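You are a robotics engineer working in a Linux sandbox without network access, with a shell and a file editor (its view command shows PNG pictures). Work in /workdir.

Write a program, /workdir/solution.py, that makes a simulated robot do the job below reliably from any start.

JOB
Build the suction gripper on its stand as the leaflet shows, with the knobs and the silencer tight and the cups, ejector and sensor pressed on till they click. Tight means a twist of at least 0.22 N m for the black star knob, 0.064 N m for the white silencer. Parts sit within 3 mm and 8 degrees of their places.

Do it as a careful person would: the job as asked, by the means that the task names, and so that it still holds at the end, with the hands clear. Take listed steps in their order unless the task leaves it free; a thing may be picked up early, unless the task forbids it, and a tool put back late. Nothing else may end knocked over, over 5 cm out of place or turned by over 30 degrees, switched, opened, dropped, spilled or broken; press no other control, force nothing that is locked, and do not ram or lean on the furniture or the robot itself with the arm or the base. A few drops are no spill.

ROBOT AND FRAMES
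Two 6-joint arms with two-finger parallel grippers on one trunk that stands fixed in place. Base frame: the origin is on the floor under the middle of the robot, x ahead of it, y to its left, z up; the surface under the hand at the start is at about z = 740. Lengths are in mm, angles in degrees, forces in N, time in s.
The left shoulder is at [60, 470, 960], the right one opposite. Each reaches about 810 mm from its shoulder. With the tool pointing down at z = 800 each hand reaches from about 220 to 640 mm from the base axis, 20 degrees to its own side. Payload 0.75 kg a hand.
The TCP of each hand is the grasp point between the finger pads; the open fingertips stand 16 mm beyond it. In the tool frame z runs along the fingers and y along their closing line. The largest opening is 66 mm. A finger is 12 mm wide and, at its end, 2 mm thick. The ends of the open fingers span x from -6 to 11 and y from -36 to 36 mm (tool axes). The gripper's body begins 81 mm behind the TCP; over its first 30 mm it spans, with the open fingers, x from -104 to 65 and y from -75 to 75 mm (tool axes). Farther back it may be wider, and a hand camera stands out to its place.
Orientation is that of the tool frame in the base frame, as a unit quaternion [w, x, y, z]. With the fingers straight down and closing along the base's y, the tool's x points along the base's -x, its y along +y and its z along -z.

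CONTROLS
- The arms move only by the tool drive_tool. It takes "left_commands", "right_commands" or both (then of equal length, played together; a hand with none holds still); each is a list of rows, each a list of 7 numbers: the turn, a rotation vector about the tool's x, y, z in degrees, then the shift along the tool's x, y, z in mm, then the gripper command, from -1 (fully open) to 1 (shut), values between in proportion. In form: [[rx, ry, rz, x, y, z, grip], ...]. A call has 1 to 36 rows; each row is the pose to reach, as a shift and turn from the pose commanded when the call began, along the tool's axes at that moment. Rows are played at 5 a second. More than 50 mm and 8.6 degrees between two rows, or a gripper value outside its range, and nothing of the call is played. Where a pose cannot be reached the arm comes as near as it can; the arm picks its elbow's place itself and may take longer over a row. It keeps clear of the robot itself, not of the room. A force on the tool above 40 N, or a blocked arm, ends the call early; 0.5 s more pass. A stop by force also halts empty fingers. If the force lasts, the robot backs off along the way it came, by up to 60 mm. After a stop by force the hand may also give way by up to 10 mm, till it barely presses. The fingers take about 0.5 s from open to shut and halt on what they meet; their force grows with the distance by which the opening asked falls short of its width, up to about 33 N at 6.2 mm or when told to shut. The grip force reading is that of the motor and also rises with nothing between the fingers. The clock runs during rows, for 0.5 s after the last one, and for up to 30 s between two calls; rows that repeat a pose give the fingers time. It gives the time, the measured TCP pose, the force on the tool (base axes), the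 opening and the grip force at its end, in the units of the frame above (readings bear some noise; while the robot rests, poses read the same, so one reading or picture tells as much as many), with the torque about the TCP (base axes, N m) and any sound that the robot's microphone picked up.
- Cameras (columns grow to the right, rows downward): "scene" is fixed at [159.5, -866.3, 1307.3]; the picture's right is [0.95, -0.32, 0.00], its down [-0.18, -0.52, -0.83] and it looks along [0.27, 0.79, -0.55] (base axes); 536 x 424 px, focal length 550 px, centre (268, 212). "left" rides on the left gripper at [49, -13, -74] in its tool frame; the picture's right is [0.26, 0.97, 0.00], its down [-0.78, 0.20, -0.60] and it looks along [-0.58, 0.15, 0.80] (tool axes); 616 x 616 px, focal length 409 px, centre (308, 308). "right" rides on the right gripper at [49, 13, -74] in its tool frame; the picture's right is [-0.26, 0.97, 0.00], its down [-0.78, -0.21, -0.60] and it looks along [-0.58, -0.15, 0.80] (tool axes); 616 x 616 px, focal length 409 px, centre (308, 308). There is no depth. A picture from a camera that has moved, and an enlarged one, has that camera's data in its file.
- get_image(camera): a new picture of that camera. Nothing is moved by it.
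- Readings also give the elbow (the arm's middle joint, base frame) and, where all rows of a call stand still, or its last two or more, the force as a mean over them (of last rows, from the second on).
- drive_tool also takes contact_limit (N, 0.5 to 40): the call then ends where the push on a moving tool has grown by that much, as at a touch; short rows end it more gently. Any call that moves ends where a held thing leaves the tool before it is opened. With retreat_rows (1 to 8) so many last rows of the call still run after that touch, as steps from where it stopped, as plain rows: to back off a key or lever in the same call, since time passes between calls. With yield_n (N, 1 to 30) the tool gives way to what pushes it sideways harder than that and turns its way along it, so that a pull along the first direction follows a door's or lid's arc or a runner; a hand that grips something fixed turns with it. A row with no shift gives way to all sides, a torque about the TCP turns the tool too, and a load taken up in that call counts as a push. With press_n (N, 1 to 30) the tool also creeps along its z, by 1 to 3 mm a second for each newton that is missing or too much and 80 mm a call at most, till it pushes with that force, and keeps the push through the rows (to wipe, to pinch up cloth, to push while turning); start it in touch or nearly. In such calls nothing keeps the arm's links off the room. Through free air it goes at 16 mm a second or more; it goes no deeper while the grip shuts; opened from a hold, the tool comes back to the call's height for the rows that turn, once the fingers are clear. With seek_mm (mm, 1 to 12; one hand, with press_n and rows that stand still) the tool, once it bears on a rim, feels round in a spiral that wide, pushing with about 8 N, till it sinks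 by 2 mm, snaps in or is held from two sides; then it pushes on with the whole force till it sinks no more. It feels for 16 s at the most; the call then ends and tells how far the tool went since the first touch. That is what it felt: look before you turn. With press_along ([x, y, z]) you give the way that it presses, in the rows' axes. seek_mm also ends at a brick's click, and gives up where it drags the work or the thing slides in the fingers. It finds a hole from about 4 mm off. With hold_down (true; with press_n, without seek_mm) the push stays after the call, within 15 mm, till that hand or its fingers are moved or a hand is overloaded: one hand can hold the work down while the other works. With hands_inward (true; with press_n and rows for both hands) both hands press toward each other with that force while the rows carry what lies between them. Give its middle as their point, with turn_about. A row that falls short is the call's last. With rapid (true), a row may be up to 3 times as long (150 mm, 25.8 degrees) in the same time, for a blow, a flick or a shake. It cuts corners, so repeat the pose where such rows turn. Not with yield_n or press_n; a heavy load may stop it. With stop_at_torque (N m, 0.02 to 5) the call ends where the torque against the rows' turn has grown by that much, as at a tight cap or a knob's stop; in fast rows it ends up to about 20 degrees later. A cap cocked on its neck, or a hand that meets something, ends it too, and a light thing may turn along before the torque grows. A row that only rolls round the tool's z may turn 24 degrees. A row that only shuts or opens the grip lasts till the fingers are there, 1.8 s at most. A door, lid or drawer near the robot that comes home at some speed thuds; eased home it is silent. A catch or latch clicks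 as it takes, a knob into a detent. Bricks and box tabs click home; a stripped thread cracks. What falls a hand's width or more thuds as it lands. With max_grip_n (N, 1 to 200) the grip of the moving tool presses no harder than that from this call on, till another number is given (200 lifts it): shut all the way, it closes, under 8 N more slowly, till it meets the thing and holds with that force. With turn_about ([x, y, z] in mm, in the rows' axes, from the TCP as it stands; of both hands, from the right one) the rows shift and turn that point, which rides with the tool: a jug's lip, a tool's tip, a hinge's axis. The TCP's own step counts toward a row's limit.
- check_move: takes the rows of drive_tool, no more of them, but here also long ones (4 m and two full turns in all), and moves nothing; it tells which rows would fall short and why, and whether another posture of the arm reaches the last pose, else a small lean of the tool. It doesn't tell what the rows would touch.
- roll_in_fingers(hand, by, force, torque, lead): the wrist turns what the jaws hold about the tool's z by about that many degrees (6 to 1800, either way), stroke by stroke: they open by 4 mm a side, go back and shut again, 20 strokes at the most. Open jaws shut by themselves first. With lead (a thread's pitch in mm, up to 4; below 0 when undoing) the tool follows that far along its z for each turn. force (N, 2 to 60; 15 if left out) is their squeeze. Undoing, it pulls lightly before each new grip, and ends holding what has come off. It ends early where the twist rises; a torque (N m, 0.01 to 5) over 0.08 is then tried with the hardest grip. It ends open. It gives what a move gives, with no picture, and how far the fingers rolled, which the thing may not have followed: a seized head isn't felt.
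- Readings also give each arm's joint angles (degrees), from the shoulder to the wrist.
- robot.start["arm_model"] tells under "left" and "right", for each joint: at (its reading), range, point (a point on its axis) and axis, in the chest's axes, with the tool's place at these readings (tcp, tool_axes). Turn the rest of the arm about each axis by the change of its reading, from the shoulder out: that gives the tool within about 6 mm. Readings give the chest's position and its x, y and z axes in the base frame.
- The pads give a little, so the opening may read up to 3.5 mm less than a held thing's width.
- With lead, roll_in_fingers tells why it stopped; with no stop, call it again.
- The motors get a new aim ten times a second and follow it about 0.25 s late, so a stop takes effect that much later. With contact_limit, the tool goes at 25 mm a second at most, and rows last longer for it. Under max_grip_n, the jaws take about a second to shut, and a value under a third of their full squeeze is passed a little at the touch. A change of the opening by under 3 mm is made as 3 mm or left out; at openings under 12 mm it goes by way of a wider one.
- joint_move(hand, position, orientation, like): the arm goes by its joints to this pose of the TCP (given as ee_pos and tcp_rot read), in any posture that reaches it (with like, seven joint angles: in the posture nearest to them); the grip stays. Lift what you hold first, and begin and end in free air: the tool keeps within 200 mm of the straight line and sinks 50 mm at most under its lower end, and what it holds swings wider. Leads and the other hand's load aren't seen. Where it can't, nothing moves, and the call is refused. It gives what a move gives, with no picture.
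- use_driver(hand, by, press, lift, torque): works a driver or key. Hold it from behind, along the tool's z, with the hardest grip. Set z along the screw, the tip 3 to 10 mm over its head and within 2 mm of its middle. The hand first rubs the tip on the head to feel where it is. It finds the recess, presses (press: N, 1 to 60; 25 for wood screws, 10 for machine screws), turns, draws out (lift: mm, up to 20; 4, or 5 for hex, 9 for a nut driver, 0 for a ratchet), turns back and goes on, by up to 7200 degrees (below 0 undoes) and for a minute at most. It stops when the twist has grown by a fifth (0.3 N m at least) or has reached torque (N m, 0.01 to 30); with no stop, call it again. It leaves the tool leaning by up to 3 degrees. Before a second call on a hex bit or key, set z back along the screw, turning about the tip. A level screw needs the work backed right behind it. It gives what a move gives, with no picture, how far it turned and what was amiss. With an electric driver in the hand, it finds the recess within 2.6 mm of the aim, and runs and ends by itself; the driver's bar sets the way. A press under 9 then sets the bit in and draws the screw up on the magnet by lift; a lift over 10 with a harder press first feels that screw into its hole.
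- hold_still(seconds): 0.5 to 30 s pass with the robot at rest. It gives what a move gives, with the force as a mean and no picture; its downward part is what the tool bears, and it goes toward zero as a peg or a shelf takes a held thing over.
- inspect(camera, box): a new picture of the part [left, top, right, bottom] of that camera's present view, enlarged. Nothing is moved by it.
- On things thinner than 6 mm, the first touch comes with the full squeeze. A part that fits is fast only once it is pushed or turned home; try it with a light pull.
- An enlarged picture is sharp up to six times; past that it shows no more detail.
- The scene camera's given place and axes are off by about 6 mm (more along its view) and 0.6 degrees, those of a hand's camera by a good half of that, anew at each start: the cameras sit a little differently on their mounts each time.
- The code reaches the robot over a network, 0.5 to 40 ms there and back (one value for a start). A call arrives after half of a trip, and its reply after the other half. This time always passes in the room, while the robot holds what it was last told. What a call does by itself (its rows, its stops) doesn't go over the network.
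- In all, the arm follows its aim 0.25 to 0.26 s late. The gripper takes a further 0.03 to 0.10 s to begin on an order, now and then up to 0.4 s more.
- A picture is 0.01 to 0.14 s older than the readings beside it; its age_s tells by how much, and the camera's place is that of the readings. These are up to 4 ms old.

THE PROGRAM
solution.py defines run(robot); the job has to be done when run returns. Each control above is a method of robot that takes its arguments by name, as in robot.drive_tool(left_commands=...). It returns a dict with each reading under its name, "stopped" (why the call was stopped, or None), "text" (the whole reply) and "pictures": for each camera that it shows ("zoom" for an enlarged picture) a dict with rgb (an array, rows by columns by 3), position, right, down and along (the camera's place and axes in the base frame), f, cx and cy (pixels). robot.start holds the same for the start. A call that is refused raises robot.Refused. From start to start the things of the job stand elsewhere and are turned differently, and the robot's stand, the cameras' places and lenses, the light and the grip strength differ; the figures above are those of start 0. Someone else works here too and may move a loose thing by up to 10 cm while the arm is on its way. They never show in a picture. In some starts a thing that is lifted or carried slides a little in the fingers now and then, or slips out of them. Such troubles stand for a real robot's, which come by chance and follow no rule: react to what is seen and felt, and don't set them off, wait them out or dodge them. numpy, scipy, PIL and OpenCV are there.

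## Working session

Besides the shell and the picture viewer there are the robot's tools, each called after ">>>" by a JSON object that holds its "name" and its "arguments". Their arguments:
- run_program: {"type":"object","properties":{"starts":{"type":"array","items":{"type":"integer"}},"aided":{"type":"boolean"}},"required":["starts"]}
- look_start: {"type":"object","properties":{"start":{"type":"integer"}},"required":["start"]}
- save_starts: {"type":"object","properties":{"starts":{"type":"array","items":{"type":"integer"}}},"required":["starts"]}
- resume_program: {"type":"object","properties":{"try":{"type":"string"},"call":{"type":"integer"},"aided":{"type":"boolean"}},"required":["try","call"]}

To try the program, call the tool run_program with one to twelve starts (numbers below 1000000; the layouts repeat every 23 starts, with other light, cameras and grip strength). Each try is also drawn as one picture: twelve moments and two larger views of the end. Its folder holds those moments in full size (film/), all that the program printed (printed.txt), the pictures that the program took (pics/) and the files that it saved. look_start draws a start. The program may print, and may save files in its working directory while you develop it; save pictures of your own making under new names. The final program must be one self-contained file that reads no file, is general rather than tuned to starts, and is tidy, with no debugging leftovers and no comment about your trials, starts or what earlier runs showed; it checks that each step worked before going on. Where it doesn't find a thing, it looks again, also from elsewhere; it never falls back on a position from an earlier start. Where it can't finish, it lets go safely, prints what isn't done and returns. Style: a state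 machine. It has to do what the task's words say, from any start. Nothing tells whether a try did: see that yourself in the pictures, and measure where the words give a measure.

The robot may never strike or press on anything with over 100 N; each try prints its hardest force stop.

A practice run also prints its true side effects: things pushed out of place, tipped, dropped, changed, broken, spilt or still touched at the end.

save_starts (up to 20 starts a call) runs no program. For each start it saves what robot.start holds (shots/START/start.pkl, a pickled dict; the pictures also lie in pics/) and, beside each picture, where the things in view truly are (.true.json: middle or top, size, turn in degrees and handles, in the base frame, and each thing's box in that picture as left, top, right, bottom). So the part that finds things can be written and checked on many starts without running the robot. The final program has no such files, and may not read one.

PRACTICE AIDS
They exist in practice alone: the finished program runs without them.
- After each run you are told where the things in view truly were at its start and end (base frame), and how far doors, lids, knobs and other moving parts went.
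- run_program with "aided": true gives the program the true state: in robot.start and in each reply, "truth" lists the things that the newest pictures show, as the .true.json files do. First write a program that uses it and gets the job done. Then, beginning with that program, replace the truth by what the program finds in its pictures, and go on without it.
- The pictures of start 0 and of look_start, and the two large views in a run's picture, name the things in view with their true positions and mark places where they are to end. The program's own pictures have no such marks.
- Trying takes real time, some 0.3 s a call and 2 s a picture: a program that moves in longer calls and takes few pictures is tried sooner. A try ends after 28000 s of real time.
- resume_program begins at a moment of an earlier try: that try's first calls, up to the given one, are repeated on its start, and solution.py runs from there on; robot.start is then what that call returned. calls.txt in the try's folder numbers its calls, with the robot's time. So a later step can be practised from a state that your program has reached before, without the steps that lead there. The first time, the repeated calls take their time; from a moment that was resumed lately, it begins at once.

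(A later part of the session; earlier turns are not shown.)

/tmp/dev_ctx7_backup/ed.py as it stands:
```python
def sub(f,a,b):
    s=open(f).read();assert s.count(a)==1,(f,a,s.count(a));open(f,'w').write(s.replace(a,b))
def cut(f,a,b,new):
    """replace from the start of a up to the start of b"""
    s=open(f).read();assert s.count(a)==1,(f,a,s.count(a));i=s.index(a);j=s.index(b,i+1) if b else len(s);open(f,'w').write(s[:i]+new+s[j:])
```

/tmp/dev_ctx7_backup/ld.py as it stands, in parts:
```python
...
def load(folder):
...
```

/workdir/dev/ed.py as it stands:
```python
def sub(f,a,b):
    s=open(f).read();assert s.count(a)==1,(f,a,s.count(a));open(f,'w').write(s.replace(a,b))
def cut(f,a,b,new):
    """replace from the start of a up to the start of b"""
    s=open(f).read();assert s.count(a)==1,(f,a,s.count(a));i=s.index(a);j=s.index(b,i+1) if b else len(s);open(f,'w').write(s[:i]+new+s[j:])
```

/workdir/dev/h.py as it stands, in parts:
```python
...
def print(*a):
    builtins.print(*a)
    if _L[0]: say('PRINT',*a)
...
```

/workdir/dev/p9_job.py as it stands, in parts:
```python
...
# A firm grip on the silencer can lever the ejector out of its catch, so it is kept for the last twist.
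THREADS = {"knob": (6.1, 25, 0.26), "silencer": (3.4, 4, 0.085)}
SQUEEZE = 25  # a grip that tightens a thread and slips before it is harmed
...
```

```bash
cd /workdir; cat dev/h.py; cat dev/x9.py; cat dev/mk.sh; ls runs/045_start19 | head -30
```

```text
# ================= dev harness
import resource,builtins,pickle,time,io,os,sys,traceback
np.set_printoptions(precision=1,suppress=True,linewidth=170)
_L=[None];_N=[0];_NOTES=[];_LAST={}
def say(*a):
    s=' '.join(f'{x:.2f}' if isinstance(x,float) else str(x) for x in a)
    if _L[0]: _L[0].write('      '+s+'\n');_L[0].flush()
    else: print('      '+s)
def print(*a):
    builtins.print(*a)
    if _L[0]: say('PRINT',*a)
def note(tag,view,fit):
    say(tag,'sup',fit.support,'n',fit.count,'err',fit.error,'sd',fit.spread.round(2).tolist())
    if hasattr(fit,'marks'):
        _NOTES.append((_N[0],tag,view.project(apply(fit.place,fit.marks[0])).astype('f4'),fit.marks[3]))
class _P(pickle.Pickler):
    def persistent_id(s,o):
        if isinstance(o,type) and globals().get(o.__name__) is o: return o.__name__
        if isinstance(o,_R): return '@robot'
class _U(pickle.Unpickler):
    def persistent_load(s,i): return s.robot if i=='@robot' else globals()[i]
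class _R:
    def __init__(s,robot): s.r=robot;s.start=robot.start;s.Refused=robot.Refused;s.rec=[];s.job=None
    def __getattr__(s,k):
        f=getattr(s.r,k)
        def call(**kw):
            r=f(**kw);_N[0]+=1;_LAST['r']=r
            if r.get('truth'): _LAST['truth']=r['truth']
            s.rec.append((_N[0],k,{a:({c:{x:y for x,y in p.items() if x!='rgb'} for c,p in b.items()} if a=='pictures' else b) for a,b in r.items()}))
            side=kw.get('hand') or kw.get('camera') or ('left' if 'left_commands' in kw else 'right')
            o={a:(len(b) if a.endswith('commands') else b) for a,b in kw.items() if a not in('hand','camera','press_along','rapid','stop_at_torque')}
            ex=[l for l in r['text'].split('\n') if l.strip() and not l.startswith(('left_','right_','clock','chest','left joints allow','right joints allow','stops so far','stopped in'))] if k!='get_image' else []
            if _L[0] and 'clock' not in r: _L[0].write(f'  {_N[0]} pic {side[0]}\n')
            elif _L[0]:
                _L[0].write(f"  {_N[0]} {r['clock']:.0f}s {k[:5]} {side[0]} {' '.join(f'{a[:7]}={b}' for a,b in o.items())} p{r[side+'_ee_pos']} F{r.get(side+'_mean force',r[side+'_wrist_force'])} M{r[side+'_moment']} w{r[side+'_grip_width']} g{r[side+'_finger_force']} {r['stopped'] or ''} {' | '.join(ex)}\n");_L[0].flush()
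            return r
        return call
def _save(job,state):
    sights,job.world.sights=job.world.sights,[];reps=[a.reply for a in job.arms]
    for a in job.arms: a.reply={k:v for k,v in a.reply.items() if k!='pictures'}
    with open(f'ck_{_N[0]}_{state}.pkl','wb') as f: _P(f).dump((job,state,_N[0]))
    job.world.sights=sights
def _load(path,robot):
    u=_U(open(path,'rb'));u.robot=robot;job,state,_N[0]=u.load();job.world.bench=shift(60,0,960)
    if not hasattr(job,'microphone'):
        job.microphone=Microphone();job.microphone.unsnapped=any(getattr(a,'unsnapped',False) for a in job.arms)
        for a in job.arms: a.microphone=job.microphone
    return job,state
def run(robot):
    R=_R(robot);_L[0]=open('log.txt','w')
    SETUP(robot)
    if RESUME and robot.start['clock']>0:
        job,state=_load(RESUME,R)
        for k,v in dict(searches=0,failed_state=None,misses=[],to_go=None).items(): setattr(job,k,getattr(job,k,v))
        R.start=pickle.load(open(os.path.dirname(RESUME)+'/start.pkl','rb'))
    else: job,state=Job(R),'locate_stand'
    pickle.dump(R.start,open('start.pkl','wb'))
    try:
        while state not in('done','stop','give_up') and not STOP(job,state):
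            _L[0].write(f"{state} {job.seat.name if job.seat else ''} @{_N[0]}\n")
            if state not in('locate_stand','calibrate','survey'): _save(job,state)
            if state=='grasp': m=job.move;say('move',m.arm.side,'lean',m.grasp.lean,'w',m.grasp.width,m.openings,'pad',m.grasp.pad,'cost',float(m.cost),'seated',m.seated,'at',job.part.middle)
            state=job.step(state)
        _save(job,state)
    except Exception: print(traceback.format_exc()[-900:])
    finally: pickle.dump((R.rec,_NOTES),open('rec.pkl','wb'))
    print(state,_N[0],len(job.world.fitted),'cpu',round(time.process_time()),'MB',resource.getrusage(0).ru_maxrss//1024)
PATIENCE=4
def STOP(job,state): return 'silencer' in job.world.fitted
_say=say
def say(*a):
    if a[0] in('bite','gripped'):
        a+=tuple((t['name'][:5],t['centre'][2],t['yaw'],t['tilt']) for t in _LAST.get('truth',[]) if 'silencer' in t['name'] or 'ejector' in t['name'])
    _say(*a)
#!/bin/bash
# mk.sh [RESUME checkpoint] [extra file]
cd /workdir/dev; cat p[0-9]_*.py h.py > ../solution.py
echo "RESUME='$1'" >> ../solution.py
echo "def STOP(job,state): return False" >> ../solution.py
echo "def SETUP(robot): pass" >> ../solution.py
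[ -n "$2" ] && cat $2 >> ../solution.py
python3 -c "import ast;ast.parse(open('/workdir/solution.py').read())"
calls.txt
ck_104_insert.pkl
ck_108_release.pkl
ck_111_verify.pkl
ck_112_approach.pkl
ck_112_choose.pkl
ck_114_grasp.pkl
ck_125_align.pkl
ck_132_insert.pkl
ck_134_screw.pkl
ck_212_release.pkl
ck_215_verify.pkl
ck_216_approach.pkl
ck_216_choose.pkl
ck_220_grasp.pkl
ck_229_align.pkl
ck_231_set_down.pkl
ck_234_release.pkl
ck_237_check_spot.pkl
ck_238_approach.pkl
ck_242_grasp.pkl
ck_252_align.pkl
ck_258_insert.pkl
ck_260_screw.pkl
ck_366_release.pkl
ck_369_verify.pkl
ck_370_approach.pkl
ck_370_choose.pkl
ck_373_grasp.pkl
ck_381_align.pkl
```

```bash
cd /workdir; python3 - <<'E'
import pickle
rec,_=pickle.load(open('runs/045_start14/rec.pkl','rb'))
n,k,r=rec[-5]
for n,k,r in rec[::-1]:
    t=[t for t in r.get('truth',[]) if 'silencer' in t['name']]
    if t: print(n,t);break
E
ls runs/045_start14 | grep -v ck_; tail -5 runs/045_start14/printed.txt; awk '/^screw silencer/{f=1} /^choose/{f=0} f' runs/045_start14/log.txt | cut -c1-170 | head -90
```

```text
calls.txt
film
film.png
log.txt
pics
printed.txt
rec.pkl
solution.py
start.pkl
right star knob, grasp: the part is not where it was
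The suction gripper is built.
done 880 19 cpu 148 MB 354
screw silencer @519
  520 1121s drive r right_c=9 p[395.3, 16.4, 849.2] F[7.3, 9.6, 5.6] M[-0.16, 0.28, 0.11] w16.5 g32.9  
  521 1121s drive r right_c=1 p[395.3, 16.4, 849.2] F[5.71, 7.05, 4.44] M[-0.13, 0.28, 0.09] w16.5 g32.7  
      bite 904 0.09 [ 0.1  0.6 32.5] 0.60
  522 1122s drive r right_c=2 p[396.9, 15.3, 846.1] F[6.2, 7.55, 1.6] M[-0.01, 0.11, 0.09] w32.5 g0.0  
  523 1123s drive r right_c=2 p[398.2, 17.7, 855.1] F[-10.3, -15.8, -0.9] M[0.03, -0.11, 0.06] w32.5 g0.1  
  524 1126s drive r right_c=9 p[398.4, 18.7, 852.4] F[4.2, 6.5, 0.6] M[-0.09, 0.09, -0.12] w32.5 g0.1  
  525 1128s drive r right_c=9 p[398.2, 17.3, 853.1] F[-8.8, -12.8, -0.9] M[0.07, -0.1, -0.09] w32.5 g0.0  
  526 1129s drive r right_c=1 p[398.3, 17.6, 854.8] F[-10.55, -14.97, -0.62] M[0.05, -0.13, -0.07] w32.5 g0.0  
      regrip miss [2.5 0.7 7.7]
  527 1130s drive r right_c=4 p[397.6, 17.4, 848.9] F[-8.65, -11.86, 0.16] M[0.05, -0.09, -0.08] w32.5 g0.1  
      settled miss [1.7 0.5 1.8]
  528 1132s drive r right_c=4 p[397.3, 17.0, 847.0] F[5.69, 7.6, -1.07] M[0.11, -0.04, 0.03] w32.5 g0.0  
      settled miss [ 1.4  0.1 -0. ]
  529 1133s drive r right_c=3 p[396.1, 16.3, 842.2] F[2.5, 3.7, 0.4] M[0.01, -0.1, -0.03] w32.5 g0.1  
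  530 1134s drive r right_c=2 max_gri=25 p[395.5, 16.3, 842.2] F[-1.22, -1.41, 0.14] M[0.17, -0.03, -0.04] w16.8 g22.4  
      gripped [ 0.8 -0.1 25.7]
  531 1136s drive r right_c=9 p[395.1, 16.3, 841.6] F[-4.3, -7.2, 1.4] M[0.22, 0.0, 0.07] w16.8 g22.7  
  532 1139s drive r right_c=9 p[395.3, 16.5, 841.2] F[4.1, 5.2, 3.3] M[-0.07, 0.16, 0.13] w16.8 g22.3  
  533 1140s drive r right_c=1 p[395.4, 16.5, 841.2] F[7.49, 10.72, 3.64] M[-0.07, 0.06, 0.13] w16.6 g22.2  
      bite 561 0.13 [ 0.7  0.3 24.7] 0.62
  534 1141s drive r right_c=2 p[394.7, 14.0, 836.3] F[6.3, 8.7, 1.19] M[-0.06, 0.12, 0.09] w31.6 g0.0  
  535 1142s drive r right_c=4 p[395.5, 15.0, 841.3] F[-1.3, -1.7, -3.0] M[0.09, -0.1, 0.02] w31.6 g0.1  
  536 1144s drive r right_c=9 p[394.6, 15.6, 843.5] F[-5.8, -8.2, -1.6] M[0.12, -0.03, -0.07] w31.6 g0.1  
  537 1147s drive r right_c=9 p[394.9, 15.1, 840.7] F[-1.5, -3.6, -3.0] M[0.13, -0.02, -0.11] w31.6 g0.1  
  538 1148s drive r right_c=1 p[394.8, 14.9, 841.5] F[-2.84, -3.94, -2.42] M[-0.03, 0.14, -0.07] w31.6 g0.0  
      regrip miss [-1.1 -2.  -5.4]
  539 1149s drive r right_c=4 p[395.5, 16.4, 845.4] F[-2.31, -3.1, -3.19] M[0.09, -0.11, 0.01] w31.6 g0.2  
      settled miss [-0.3 -0.5 -1.6]
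  540 1150s drive r right_c=3 p[394.3, 15.7, 839.5] F[-0.7, 0.4, -0.8] M[0.04, -0.1, -0.06] w31.6 g0.1  
  541 1151s drive r right_c=2 max_gri=25 p[394.5, 15.5, 839.6] F[4.14, 6.49, -0.12] M[-0.01, 0.08, -0.02] w16.9 g22.3  
      gripped [ 2.3  0.  23.2]
  542 1154s drive r right_c=9 p[395.6, 16.9, 839.2] F[7.7, 9.3, 0.7] M[0.17, 0.07, 0.06] w16.9 g22.3  
  543 1156s drive r right_c=9 p[394.5, 14.6, 838.4] F[-0.2, 0.0, -0.1] M[0.14, 0.02, 0.09] w16.9 g22.3  
  544 1157s drive r right_c=1 p[394.4, 14.6, 838.4] F[-1.99, -3.28, 0.13] M[0.19, 0.06, 0.12] w16.9 g22.7  
      bite 218 0.12 [ 3.1  0.4 22. ] 0.46
  545 1158s drive r right_c=2 p[394.8, 15.3, 836.7] F[3.46, 4.72, 0.55] M[-0.07, 0.08, 0.01] w31.9 g0.0  
  546 1159s drive r right_c=4 p[396.2, 16.0, 839.9] F[5.9, 9.2, -3.2] M[0.04, -0.1, 0.03] w31.9 g0.0  
  547 1162s drive r right_c=9 p[396.4, 16.5, 840.3] F[7.6, 13.7, -2.0] M[0.05, -0.07, -0.04] w31.9 g0.1  
  548 1164s drive r right_c=9 p[395.9, 16.4, 843.9] F[-3.5, -5.1, -3.3] M[0.08, -0.02, -0.08] w31.9 g0.1  
  549 1165s drive r right_c=1 p[396.0, 16.9, 844.7] F[-4.45, -6.19, -2.68] M[0.13, -0.03, -0.15] w31.9 g0.0  
      regrip miss [ 0.1 -0.  -2.3]
  550 1166s drive r right_c=3 p[397.1, 17.4, 844.9] F[1.1, 1.1, 1.0] M[-0.08, 0.12, 0.01] w31.9 g0.1  
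  551 1167s drive r right_c=2 max_gri=25 p[397.0, 17.4, 845.2] F[-3.53, -4.62, 0.74] M[-0.17, -0.02, -0.07] w16.5 g23.6  
      gripped [-1.  -0.5 28.7]
  552 1169s drive r right_c=6 p[397.3, 14.5, 844.8] F[7.0, 7.9, 7.5] M[0.11, 0.1, 0.08] w16.5 g24.0  
      bite 126 0.08 [-2.8 -1.  28.4] 0.66
  553 1170s drive r right_c=4 p[396.5, 13.9, 844.8] F[4.4, 6.8, 7.8] M[-0.23, 0.15, 0.15] w16.5 g23.9  
      bite 108 0.15 [-3.2 -1.1 28.4] 0.52
  554 1172s drive r right_c=4 p[395.9, 13.8, 844.6] F[1.1, 0.6, 6.0] M[0.01, 0.02, 0.13] w16.5 g24.0  
      bite 90 0.13 [-3.3 -0.6 28.2] 0.49
  555 1173s drive r right_c=4 p[395.0, 13.8, 844.6] F[-9.0, -14.1, 3.8] M[0.1, -0.02, 0.1] w16.5 g23.8  
      bite 72 0.10 [-3.5 -0.6 28.2] 0.71
  556 1175s drive r right_c=4 p[394.4, 14.5, 844.3] F[-11.9, -17.4, 2.8] M[0.14, -0.09, 0.12] w16.5 g23.5  
      bite 54 0.12 [-3.3 -0.4 27.9] 0.60
  557 1176s drive r right_c=4 p[393.8, 14.8, 844.3] F[-7.6, -11.8, 3.3] M[0.07, 0.21, 0.11] w16.5 g24.0  
      bite 36 0.12 [-3.5  0.1 27.9] 0.30
  558 1177s drive r right_c=4 p[393.6, 15.6, 844.4] F[-3.7, -4.9, 5.0] M[-0.04, 0.27, 0.11] w16.6 g24.1  
      bite 18 0.11 [-3.   0.3 28. ] 0.70
  559 1178s drive r right_c=2 p[394.2, 15.9, 843.2] F[-6.1, -8.62, 1.53] M[-0.02, 0.11, 0.11] w31.6 g0.1  
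  560 1180s drive r right_c=4 p[397.3, 19.9, 853.9] F[-11.2, -14.7, 0.1] M[0.04, -0.07, -0.06] w31.6 g0.0  
  561 1180s drive r right_c=2 p[398.4, 21.4, 853.2] F[-0.6, -1.2, 2.2] M[-0.12, 0.04, -0.08] w31.6 g0.1  
      regrip miss [1.2 2.4 6. ]
  562 1182s drive r right_c=4 p[396.4, 18.6, 846.4] F[-9.95, -13.97, -0.26] M[0.09, -0.1, 0.1] w31.6 g0.0  
      settled miss [-0.9 -0.4 -0.6]
  563 1183s drive r right_c=3 p[396.8, 18.8, 847.3] F[-10.2, -14.4, -0.5] M[0.14, 0.04, 0.0] w31.6 g0.0  
  564 1184s drive r right_c=2 max_gri=25 p[397.3, 19.0, 847.6] F[-4.52, -5.77, 2.22] M[-0.32, 0.23, 0.0] w16.6 g23.1  
      gripped [ 2.5 -0.1 31.1]
  565 1186s drive r right_c=4 p[398.0, 18.4, 847.8] F[7.8, 10.7, 8.1] M[-0.26, 0.16, 0.23] w16.6 g22.4  
      bite 0 0.23 [ 2.7  0.1 31.3] 0.68
  566 1187s drive r right_c=2 p[397.5, 17.9, 844.6] F[4.21, 6.05, 3.65] M[-0.12, 0.01, 0.11] w31.6 g0.1  
  567 1188s drive r right_c=4 p[398.5, 19.2, 849.9] F[-8.6, -11.0, -0.5] M[0.06, -0.07, 0.02] w31.6 g0.1  
  568 1189s drive r right_c=2 p[398.4, 20.4, 850.8] F[-0.9, -2.4, 1.2] M[-0.06, 0.04, -0.13] w31.6 g0.1  
      regrip miss [1.1 1.4 3.7]
  569 1190s drive r right_c=4 p[397.8, 18.1, 847.3] F[-5.69, -8.49, -0.99] M[0.13, -0.04, 0.05] w31.6 g0.0  
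      settled miss [ 0.5 -0.9  0.3]
  570 1192s drive r right_c=3 p[398.5, 19.1, 849.8] F[-10.5, -15.2, -0.5] M[0.1, 0.02, -0.03] w31.6 g0.1  
  571 1193s drive r right_c=2 max_gri=25 p[398.0, 20.2, 848.6] F[-5.81, -7.81, 0.77] M[-0.04, -0.25, -0.02] w16.6 g23.5  
      gripped [ 4.2 -0.  32. ]
  572 1194s drive r right_c=4 p[399.3, 19.3, 848.4] F[-2.4, -5.2, 2.8] M[-0.01, -0.14, 0.34] w16.6 g23.2  
      bite -18 0.34 [ 4.4  0.1 31.8] 0.84
release silencer @572
  573 1196s drive r right_c=3 p[399.6, 19.5, 848.5] F[9.6, 12.8, 2.6] M[-0.4, 0.14, 0.01] w16.6 g23.7  
  574 1197s drive r right_c=2 p[400.6, 21.5, 846.4] F[9.95, 14.18, 0.0] M[-0.13, 0.02, -0.04] w26.6 g0.2  
  575 1198s drive r right_c=7 p[400.4, 20.9, 882.8] F[-1.22, -1.5, -3.92] M[0.06, -0.1, -0.03] w26.6 g0.2  
verify silencer @575
  576 pic r
      stand sup 0.86 n 275 err 0.49 sd [0.16, 0.16, 0.07, 0.17, 0.11, 0.27]
      drift [ 0.   0.2 -0.1  0.8 -0.4 -0.5]
      base sup 0.98 n 110 err 0.50 sd [0.24, 0.29, 0.25, 0.1, 0.13, 0.36]
```

```bash
cd /workdir; for r in runs/03[5-9]_* runs/04[0-4]_*; do s=$(awk '/^screw silencer/{f=1} /^choose/{f=0} f' $r/log.txt | grep "bite\|heard\|gripped" | sed 's/  */ /g; s/ drive//; s/ p\[.*heard/ heard/' | awk '{if ($1=="bite") printf "%s:%s ", $2, $3; else if ($1=="gripped") printf "G "; else printf "[%s] ", $NF}'); [ -n "$s" ] && echo $r $(grep -h "^THREADS" $r/solution.py | cut -c10-70) && echo "   $s"; done
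```

```text
runs/036_start0 {"knob": (6.1, 0.26), "silencer": (3.0, 0.085)} # turns, an
   914:0.15 G 571:0.04 G 228:0.13 G 126:0.10 108:0.11 90:0.12 72:0.10 54:0.12 36:0.11 18:0.10 G 0:0.22 G -18:0.28 
runs/036_start1 {"knob": (6.1, 0.26), "silencer": (3.0, 0.085)} # turns, an
   906:0.10 G 563:0.17 G 220:0.09 G 126:0.14 108:0.13 90:0.16 72:0.12 [pop] 54:0.12 36:0.06 18:0.11 G 0:0.13 G -18:0.23 G -36:0.28 
runs/036_start13 {"knob": (6.1, 0.26), "silencer": (3.0, 0.085)} # turns, an
   908:0.05 G [pop] 565:0.05 [snap] G 222:0.12 G 126:0.07 108:0.11 90:0.07 72:0.11 54:0.11 36:0.11 18:0.14 G 0:0.18 G -18:0.20 G -36:0.28 
runs/037_start0 {"knob": (6.1, 0.26), "silencer": (3.0, 0.085)} # turns, an
   914:0.14 G 571:0.14 G 228:0.10 G 126:0.16 108:0.13 90:0.09 72:0.15 54:0.14 36:0.13 18:0.14 G 0:0.26 G -18:0.24 
runs/037_start1 {"knob": (6.1, 0.26), "silencer": (3.0, 0.085)} # turns, an
   907:0.12 G [pop] 564:0.13 G 221:0.14 G 126:0.13 108:0.11 90:0.10 72:0.12 54:0.11 36:0.11 18:0.13 G 0:0.16 G -18:0.11 G -36:0.11 G -54:0.12 G -72:0.10 G -90:0.11 G -108:0.13 G -126:0.15 G -144:0.24 G -162:0.34 
runs/037_start11 {"knob": (6.1, 0.26), "silencer": (3.0, 0.085)} # turns, an
   910:0.07 G 567:0.06 G 224:0.06 G 126:0.06 108:0.09 90:0.11 72:0.12 54:0.11 36:0.13 18:0.14 G 0:0.19 G -18:0.20 G -36:0.22 G -54:0.29 
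runs/037_start12 {"knob": (6.1, 0.26), "silencer": (3.0, 0.085)} # turns, an
   914:0.13 G 571:0.11 G 228:0.14 G 126:0.11 108:0.09 90:0.17 72:0.09 54:0.13 36:0.13 18:0.16 G 0:0.24 G -18:0.24 
runs/037_start13 {"knob": (6.1, 0.26), "silencer": (3.0, 0.085)} # turns, an
   909:0.08 G 566:0.12 G 223:0.15 G 126:0.12 108:0.10 90:0.10 72:0.12 54:0.13 36:0.14 18:0.15 G 0:0.20 G -18:0.28 G -36:0.26 
runs/037_start15 {"knob": (6.1, 0.26), "silencer": (3.0, 0.085)} # turns, an
   1026:0.07 G 683:0.14 G 340:0.13 G 126:0.14 108:0.17 90:0.14 72:0.13 54:0.12 36:0.12 18:0.16 G 0:0.17 G -18:0.30 G -36:0.35 
runs/037_start18 {"knob": (6.1, 0.26), "silencer": (3.0, 0.085)} # turns, an
   901:0.05 G [pop] 558:0.08 G 215:0.10 G 126:0.06 108:0.14 90:0.10 72:0.12 54:0.13 36:0.10 18:0.17 G 0:0.16 G -18:0.29 G -36:0.32 
runs/037_start9 {"knob": (6.1, 0.26), "silencer": (3.0, 0.085)} # turns, an
   909:0.08 G 566:0.12 G 223:0.11 G 126:0.08 108:0.16 90:0.08 72:0.09 54:0.13 36:0.10 18:0.15 G 0:0.21 G -18:0.29 G -36:0.26 
runs/040_start2 {"knob": (6.1, 0.26), "silencer": (3.0, 0.085)} # turns, an
   911:0.09 G 568:0.09 G 225:0.08 G 126:0.14 108:0.08 90:0.09 72:0.13 54:0.17 36:0.12 18:0.14 G 0:0.20 G -18:0.28 G -36:0.32 
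runs/040_start3 {"knob": (6.1, 0.26), "silencer": (3.0, 0.085)} # turns, an
   959:0.12 G 752:0.10 G 545:0.12 G 338:0.10 G 131:0.12 G 113:0.11 95:0.13 77:0.10 59:0.10 41:0.11 23:0.12 G 5:0.22 G -13:0.28 
runs/040_start4 {"knob": (6.1, 0.26), "silencer": (3.0, 0.085)} # turns, an
   906:0.10 G 563:0.03 G 220:0.08 G 126:0.09 108:0.06 90:0.09 72:0.06 54:0.10 36:0.06 18:0.08 G 0:0.26 G -18:0.34 
runs/040_start5 {"knob": (6.1, 0.26), "silencer": (3.0, 0.085)} # turns, an
   906:0.08 G 563:0.13 G 220:0.08 G 126:0.06 108:0.14 90:0.08 72:0.10 54:0.15 36:0.15 18:0.16 G 0:0.21 G -18:0.35 G -36:0.31 
runs/040_start6 {"knob": (6.1, 0.26), "silencer": (3.0, 0.085)} # turns, an
   916:0.07 G 573:0.03 G 230:0.14 G 126:0.15 108:0.09 90:0.07 72:0.07 54:0.12 36:0.15 18:0.17 G 0:0.24 G -18:0.30 
runs/040_start7 {"knob": (6.1, 0.26), "silencer": (3.0, 0.085)} # turns, an
   1028:0.02 G 685:0.11 G 342:0.16 G 126:0.10 108:0.12 90:0.11 72:0.12 54:0.13 36:0.09 18:0.18 G 0:0.25 G -18:0.30 
runs/040_start8 {"knob": (6.1, 0.26), "silencer": (3.0, 0.085)} # turns, an
   906:0.08 G 563:0.10 G 220:0.10 G 126:0.09 108:0.14 90:0.13 72:0.07 54:0.15 36:0.05 18:0.16 G 0:0.27 G -18:0.29 
runs/040_start9 {"knob": (6.1, 0.26), "silencer": (3.0, 0.085)} # turns, an
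   910:0.10 G 567:0.11 G 224:0.11 G 126:0.12 108:0.12 90:0.11 72:0.12 54:0.08 36:0.09 18:0.12 G 0:0.11 G -18:0.10 G -36:0.16 G -54:0.12 G -72:0.18 G -90:0.25 G -108:0.23 awk: fatal: cannot open file `runs/041_start9/log.txt' for reading: No such file or directory
```

```bash
cd /workdir/dev; python3 - <<'E'
from ed import *
sub('p9_job.py','"silencer": (3.4, 4, 0.085)','"silencer": (3.0, 4, 0.085)')
E
cat p1_geom.py
```

```text
"""Builds the suction gripper on its stand, in the order of the leaflet.

The hand cameras fit solid models of the stand, the parts and the fingers to the edges in their pictures.
These fits calibrate the arms and guide every grasp and every insertion. A state machine takes each part
from the table to its seat, checks the outcome and repeats the steps that failed.
Lengths are in mm, angles in degrees, forces in N.
"""
import copy
import itertools
import re

import cv2
import numpy as np
from scipy.optimize import least_squares, linear_sum_assignment
from scipy.spatial import ConvexHull
from scipy.spatial.transform import Rotation

TABLE = 740.0
TIP = np.array([3.6, 0.0, 15.5])  # middle between the fingertips, in the tool frame
EX, EY, EZ = np.eye(3)
norm, inv = np.linalg.norm, np.linalg.inv


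# ---------------------------------------------------------------- poses

def turn(vector):
    """Rotation matrix of a rotation vector."""
    return cv2.Rodrigues(np.radians(np.asarray(vector, float)))[0]


def turn_vector(matrix):
    return np.degrees(Rotation.from_matrix(matrix[:3, :3]).as_rotvec())


def nearest_rotation(axes):
    left, _, right = np.linalg.svd(np.array(axes, float).T)
    return left @ right


def pose(position=(0, 0, 0), rotation=np.eye(3)):
    result = np.eye(4)
    result[:3, :3], result[:3, 3] = rotation, position
    return result


def shift(x=0.0, y=0.0, z=0.0):
    return pose((x, y, z))


def spin(x=0.0, y=0.0, z=0.0):
    return pose(rotation=turn((x, y, z)))


def step(vector):
    """Pose made of a rotation vector and a shift."""
    return pose(vector[3:6], turn(vector[:3]))


def step_vector(transform):
    return np.r_[turn_vector(transform), transform[:3, 3]]


def apply(transform, points):
    return np.asarray(points, float) @ transform[:3, :3].T + transform[:3, 3]


def unit(vector):
    return vector / np.maximum(norm(vector, axis=-1, keepdims=True), 1e-9)


def wrap(angle, period=360.0):
    return (angle + period / 2) % period - period / 2


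def heading(vector):
    return float(np.degrees(np.arctan2(vector[1], vector[0])))


def angle_between(a, b):
    return float(np.degrees(np.arccos(np.clip(unit(a) @ unit(b), -1, 1))))


def align(a, b):
    """Smallest rotation that takes direction a to direction b."""
    return turn(unit(np.cross(a, b)) * angle_between(a, b))


def tool_down(position, yaw):
    """Tool pose with the fingers down; the hand camera looks along the heading yaw."""
    return pose(position, turn((0, 0, yaw)) @ np.diag([-1.0, 1.0, -1.0]))


# ---------------------------------------------------------------- solids

class Solid:
    """A convex body of one material."""

    def __init__(self, material, corners):
        self.material = material
        self.corners = np.asarray(corners, float)
        self.hull = ConvexHull(self.corners)
        self.planes = np.unique(self.hull.equations.round(5), axis=0)


def surface(solids, spacing):
    """Points spread over the faces of solids."""
    points = [solid.corners for solid in solids]
    for solid in solids:
        for a, b, c in solid.corners[solid.hull.simplices]:
            count = int(norm([b - a, c - a, c - b], axis=1).max() / spacing) + 1
            i, j = np.tril_indices(count + 1)
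            points.append(a + (np.outer(i - j, b - a) + np.outer(j, c - a)) / count)
    points = np.vstack(points)
    return points[np.unique(np.floor(points / spacing), axis=0, return_index=True)[1]]


def box(material, xs, ys, zs):
    return Solid(material, [(x, y, z) for x in xs for y in ys for z in zs])


def chamfered(material, half_length, half_width, height, chamfer):
    extents = np.array([half_length, half_width, height / 2]) - chamfer * (1 - np.eye(3))
    return Solid(material, np.vstack([extents * signs for signs in itertools.product((1, -1), repeat=3)]) + height / 2 * EZ)


def round_solid(material, rings, centre=(0, 0), sides=24):
    """A solid of revolution through the given (radius, height) rings."""
    angles = np.arange(sides) * 2 * np.pi / sides
    circle = np.c_[np.cos(angles), np.sin(angles)] * 2 / (1 + np.cos(np.pi / sides))
    return Solid(material, np.vstack([np.c_[centre + r * circle, np.full(sides, z)] for r, z in rings]))


def rod(material, radius, bottom, top, centre=(0, 0), sides=24):
    return round_solid(material, [(radius, bottom), (radius, top)], centre, sides)


def finger_tips(width, material="unknown"):
    """The tapered ends of both fingers in the tool frame."""
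    tip = [(x, y, TIP[2]) for x in (-1.3, 8.5) for y in (0.1, 1.7)]
    root = [(x, y, -40.0) for x in (-21.7, 19.3) for y in (5.7, 26.3)]
    return [Solid(material, [(x, side * (width / 2 + y), z) for x, y, z in tip + root]) for side in (1, -1)]


def finger_roots(width):
    """The thick ends of both fingers, which hide the lower part of a hand camera's picture."""
    section = [(-24, -36), (19, -38), (27, -43), (31, -52), (28, -62), (-24, -78), (18, -78)]
    return [Solid("unknown", [(x, side * (width / 2 + y), z) for x, z in section for y in (5, 30)]) for side in (1, -1)]


FINGER = np.vstack([surface(finger_tips(0)[:1], 4.0), surface(finger_roots(0)[:1], 10.0)])
PALM = surface([box("unknown", (-24, 24), (-77, 77), (-112, -78)), box("unknown", (20, 66), (-24, 24), (-112, -79)),
                box("unknown", (41, 57), (-21, 21), (-80, -72)), box("unknown", (-106, -20), (-25, 25), (-145, -100)),
                rod("unknown", 42, -240, -112, sides=8)], 12.0)


def hand_points(width):
    """Points on the hand's surface in the tool frame."""
    finger = FINGER + (0, width / 2, 0)
    return np.vstack([finger, finger * (1, -1, 1), PALM])


# ---------------------------------------------------------------- the stand and the parts

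PLATE, BEAM = 11.0, 50.0  # tops of the stand's plate and of the beam, above the table
STUD_Y, PIN_X, FRAME_Y, RING_Y = 110.0, 66.0, 28.0, -46.0
BAR, PIN_TOP = 12.0, 58.0  # heights on a cross arm


def cradle_solids():
    solids = [box("metal", (-90, 90), (-180, 180), (3, PLATE)), rod("unknown", 32, PLATE, 35, sides=12)]
    for end in (1, -1):
        solids += [box("cream", (-35.8, 35.8), (end * 60.3, end * 159.7), (PLATE, 35)),
                   box("cream", (-20, 20), (end * 150.5, end * 159.7), (35, 44))]
        for side in (1, -1):
            solids += [rod("cream", 10.8, PLATE, BEAM - 1, (side * PIN_X, end * STUD_Y), 16),
                       rod("black", 4.8, PLATE, PLATE + 0.4, (side * 75, end * 165), 12),
                       box("cream", (side * 25.5, side * 35.8), (end * 60.3, end * 84.7), (35, 44))]
    return solids


def beam_solids():
    solids = [box("metal", (-24, 24), (-149, 149), (BEAM - 1.5, BEAM)), box("unknown", (-24, 24), (-149, 149), (35, BEAM - 1.5))]
    for end in (1, -1):
        solids += [rod("unknown", 4.2, BEAM, BEAM + 24, (0, end * STUD_Y), 8),
                   box("black", (end * 11.8, end * 13.9), (FRAME_Y - 30.9, FRAME_Y + 30.9), (BEAM, BEAM + 5.5)),
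                   box("black", (-13.9, 13.9), (FRAME_Y + end * 28.8, FRAME_Y + end * 30.9), (BEAM, BEAM + 5.5))]
        solids += [box("unknown", (-24, 24), end * STUD_Y + side * np.array([14.0, 18.5]), (BEAM, BEAM + 3)) for side in (1, -1)]
    for start in range(0, 360, 30):
        angles = np.radians([start, start + 15, start + 30])
        wall = [(13.4, a) for a in angles] + [(10.1, a) for a in angles[::2]]
        solids.append(Solid("black", [(r * np.cos(a), RING_Y + r * np.sin(a), z)
                                      for r, a in wall for z in (BEAM, BEAM + 12)]))
    return solids


def lobe(middle):
    """A sixth of a star knob's head."""
    rim = [(turn((0, 0, middle + angle))[:2, 0], 16.45 + 1.4 * np.cos(np.radians(6 * angle))) for angle in (-30, -13, -6, 0, 6, 13, 30)]
    corners = [(*way * (radius - less), z) for way, radius in rim for less, z in ((0.8, 14), (0, 14.7), (0, 23.7), (2.6, 26))]
    return Solid("black", corners + [(0, 0, 14), (0, 0, 26)])


CRADLE, ON_BEAM = cradle_solids(), beam_solids()  # the beam has a little play in its cradle
STAND = CRADLE + ON_BEAM
# Two parts of itself that the robot keeps its hands from: how far they extend from a shoulder, their bottom and their top.
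BENCH, FOOT = (96.0, -177.0, -140.0), (82.0, -140.0, -48.0)
ARM_BENCH = [box("unknown", (-100, 102), (-610, 610), (-220, -100))]  # as it shows, from midway between the shoulders
SHEET = np.array([424.0, 300.0, 27.0])  # the leaflet's width and height, and how far it leans back
SHEET_RISE = SHEET[1] * np.array([np.sin(np.radians(SHEET[2])), 0, np.cos(np.radians(SHEET[2]))])
LEAFLET = [Solid("white", [corner + (0, side * SHEET[0] / 2, 0) for side in (1, -1)
                           for corner in (np.zeros(3), SHEET_RISE, SHEET_RISE * (1, 1, 0))])]

# Each part stands on the origin of its frame with z up, as it sits in the finished gripper.
SHAPES = {
    "arm": [box("red", (-84.9, 84.9), (-12.85, 12.85), (0, BAR))]
    + [round_solid("steel", [(3.95, BAR), (3.95, PIN_TOP - 1.3), (2.6, PIN_TOP)], (x, 0), 16) for x in (PIN_X, -PIN_X)],
    "knob": [rod("black", 9, 0, 14)] + [lobe(angle) for angle in range(0, 360, 60)],
    "sensor": [round_solid("steel", [(8, 0), (9, 1), (9, 36)]), round_solid("yellow", [(8.4, 36), (8.4, 43.3), (7.7, 44)])],
    "ejector": [chamfered("grey", 28, 11, 26, 0.8), round_solid("brass", [(3.7, 26), (3.7, 33.9), (2.5, 35)])]
    + [rod("navy", 5.5, 26, 29, (x, 0), 16) for x in (20, -20)],
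    "silencer": [rod("black", 9, 0, 9.7), round_solid("white", [(8.9, 9.7), (8.9, 32.6), (7.5, 34)])],
    "spring": [rod("green", 6.5, 0, 22)],
    "collar": [rod("brass", 8, 0, 12)] + [rod("unknown", 4.6, z - 0.05, z + 0.05, sides=12) for z in (0, 12)],
    "cup": [rod("blue", 8.9, 0, 12.4)] + [round_solid("blue", [(9, z - 3), (13.45, z), (9, z + 3)]) for z in (15.4, 21.5)]
    + [round_solid("blue", [(9, 23.5), (14.9, 28.5), (14.9, 29)])],
}
# From close above, a cross arm's sides mirror their surroundings, a spring's coil does not fill its outline,
# and the hand's shadow turns the silencer grey.
CLOSE = dict(SHAPES, arm=[box("red", (-84.9, 84.9), (-12.85, 12.85), (BAR - 0.1, BAR))] + SHAPES["arm"][1:],
             spring=[rod("green", 6.25, 0.6, 21.8)],
             silencer=[SHAPES["silencer"][0], Solid("steel", SHAPES["silencer"][1].corners)])
HEIGHTS = {kind: max(solid.corners[:, 2].max() for solid in solids) for kind, solids in SHAPES.items()}
SKINS = {kind: surface(solids, 4.0) for kind, solids in SHAPES.items()}
PERIODS = {"arm": 180, "ejector": 180}  # the other parts fit their seats however they are turned
REVERSIBLE = ("spring", "collar")


def squashed(kind, width, direction):
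    """The solids of a part between fingers that close along a direction in the part; a cup gives under them."""
    if kind != "cup" or width > 25:
        return CLOSE[kind]
    warp = np.eye(3) - (28 - width) / 32 * np.outer(direction, direction)
    return [Solid(solid.material, solid.corners @ warp) for solid in SHAPES[kind]]


def nearest_twin(kind, place, like):
    """Of the poses that a part's symmetry makes alike, the one that is turned most nearly like another."""
    relative = inv(place) @ like
    yaw = heading((relative[0, 0] + relative[1, 1], relative[1, 0] - relative[0, 1]))
    return place @ spin(z=yaw - wrap(yaw, PERIODS[kind]) if kind in PERIODS else yaw)


def resting(kind, tilt=(0, 0, 0)):
    """Pose of a part that rests on a level surface, with its middle above the origin."""
    place = spin(*tilt) @ shift(z=-HEIGHTS[kind] / 2)
    return shift(z=-min(apply(place, solid.corners)[:, 2].min() for solid in SHAPES[kind])) @ place


# The ways in which a part can rest besides standing upright.
TILTS = {"arm": [(101, 0, 0)], "ejector": [(90, 0, 0), (0, 90, 0)], "cup": [(0, 80, 0), (0, 180, 0)]}
RESTS = {kind: [resting(kind, tilt) for tilt in [(0, 0, 0)] + TILTS.get(kind, [(0, 90, 0)])] for kind in SHAPES}
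```

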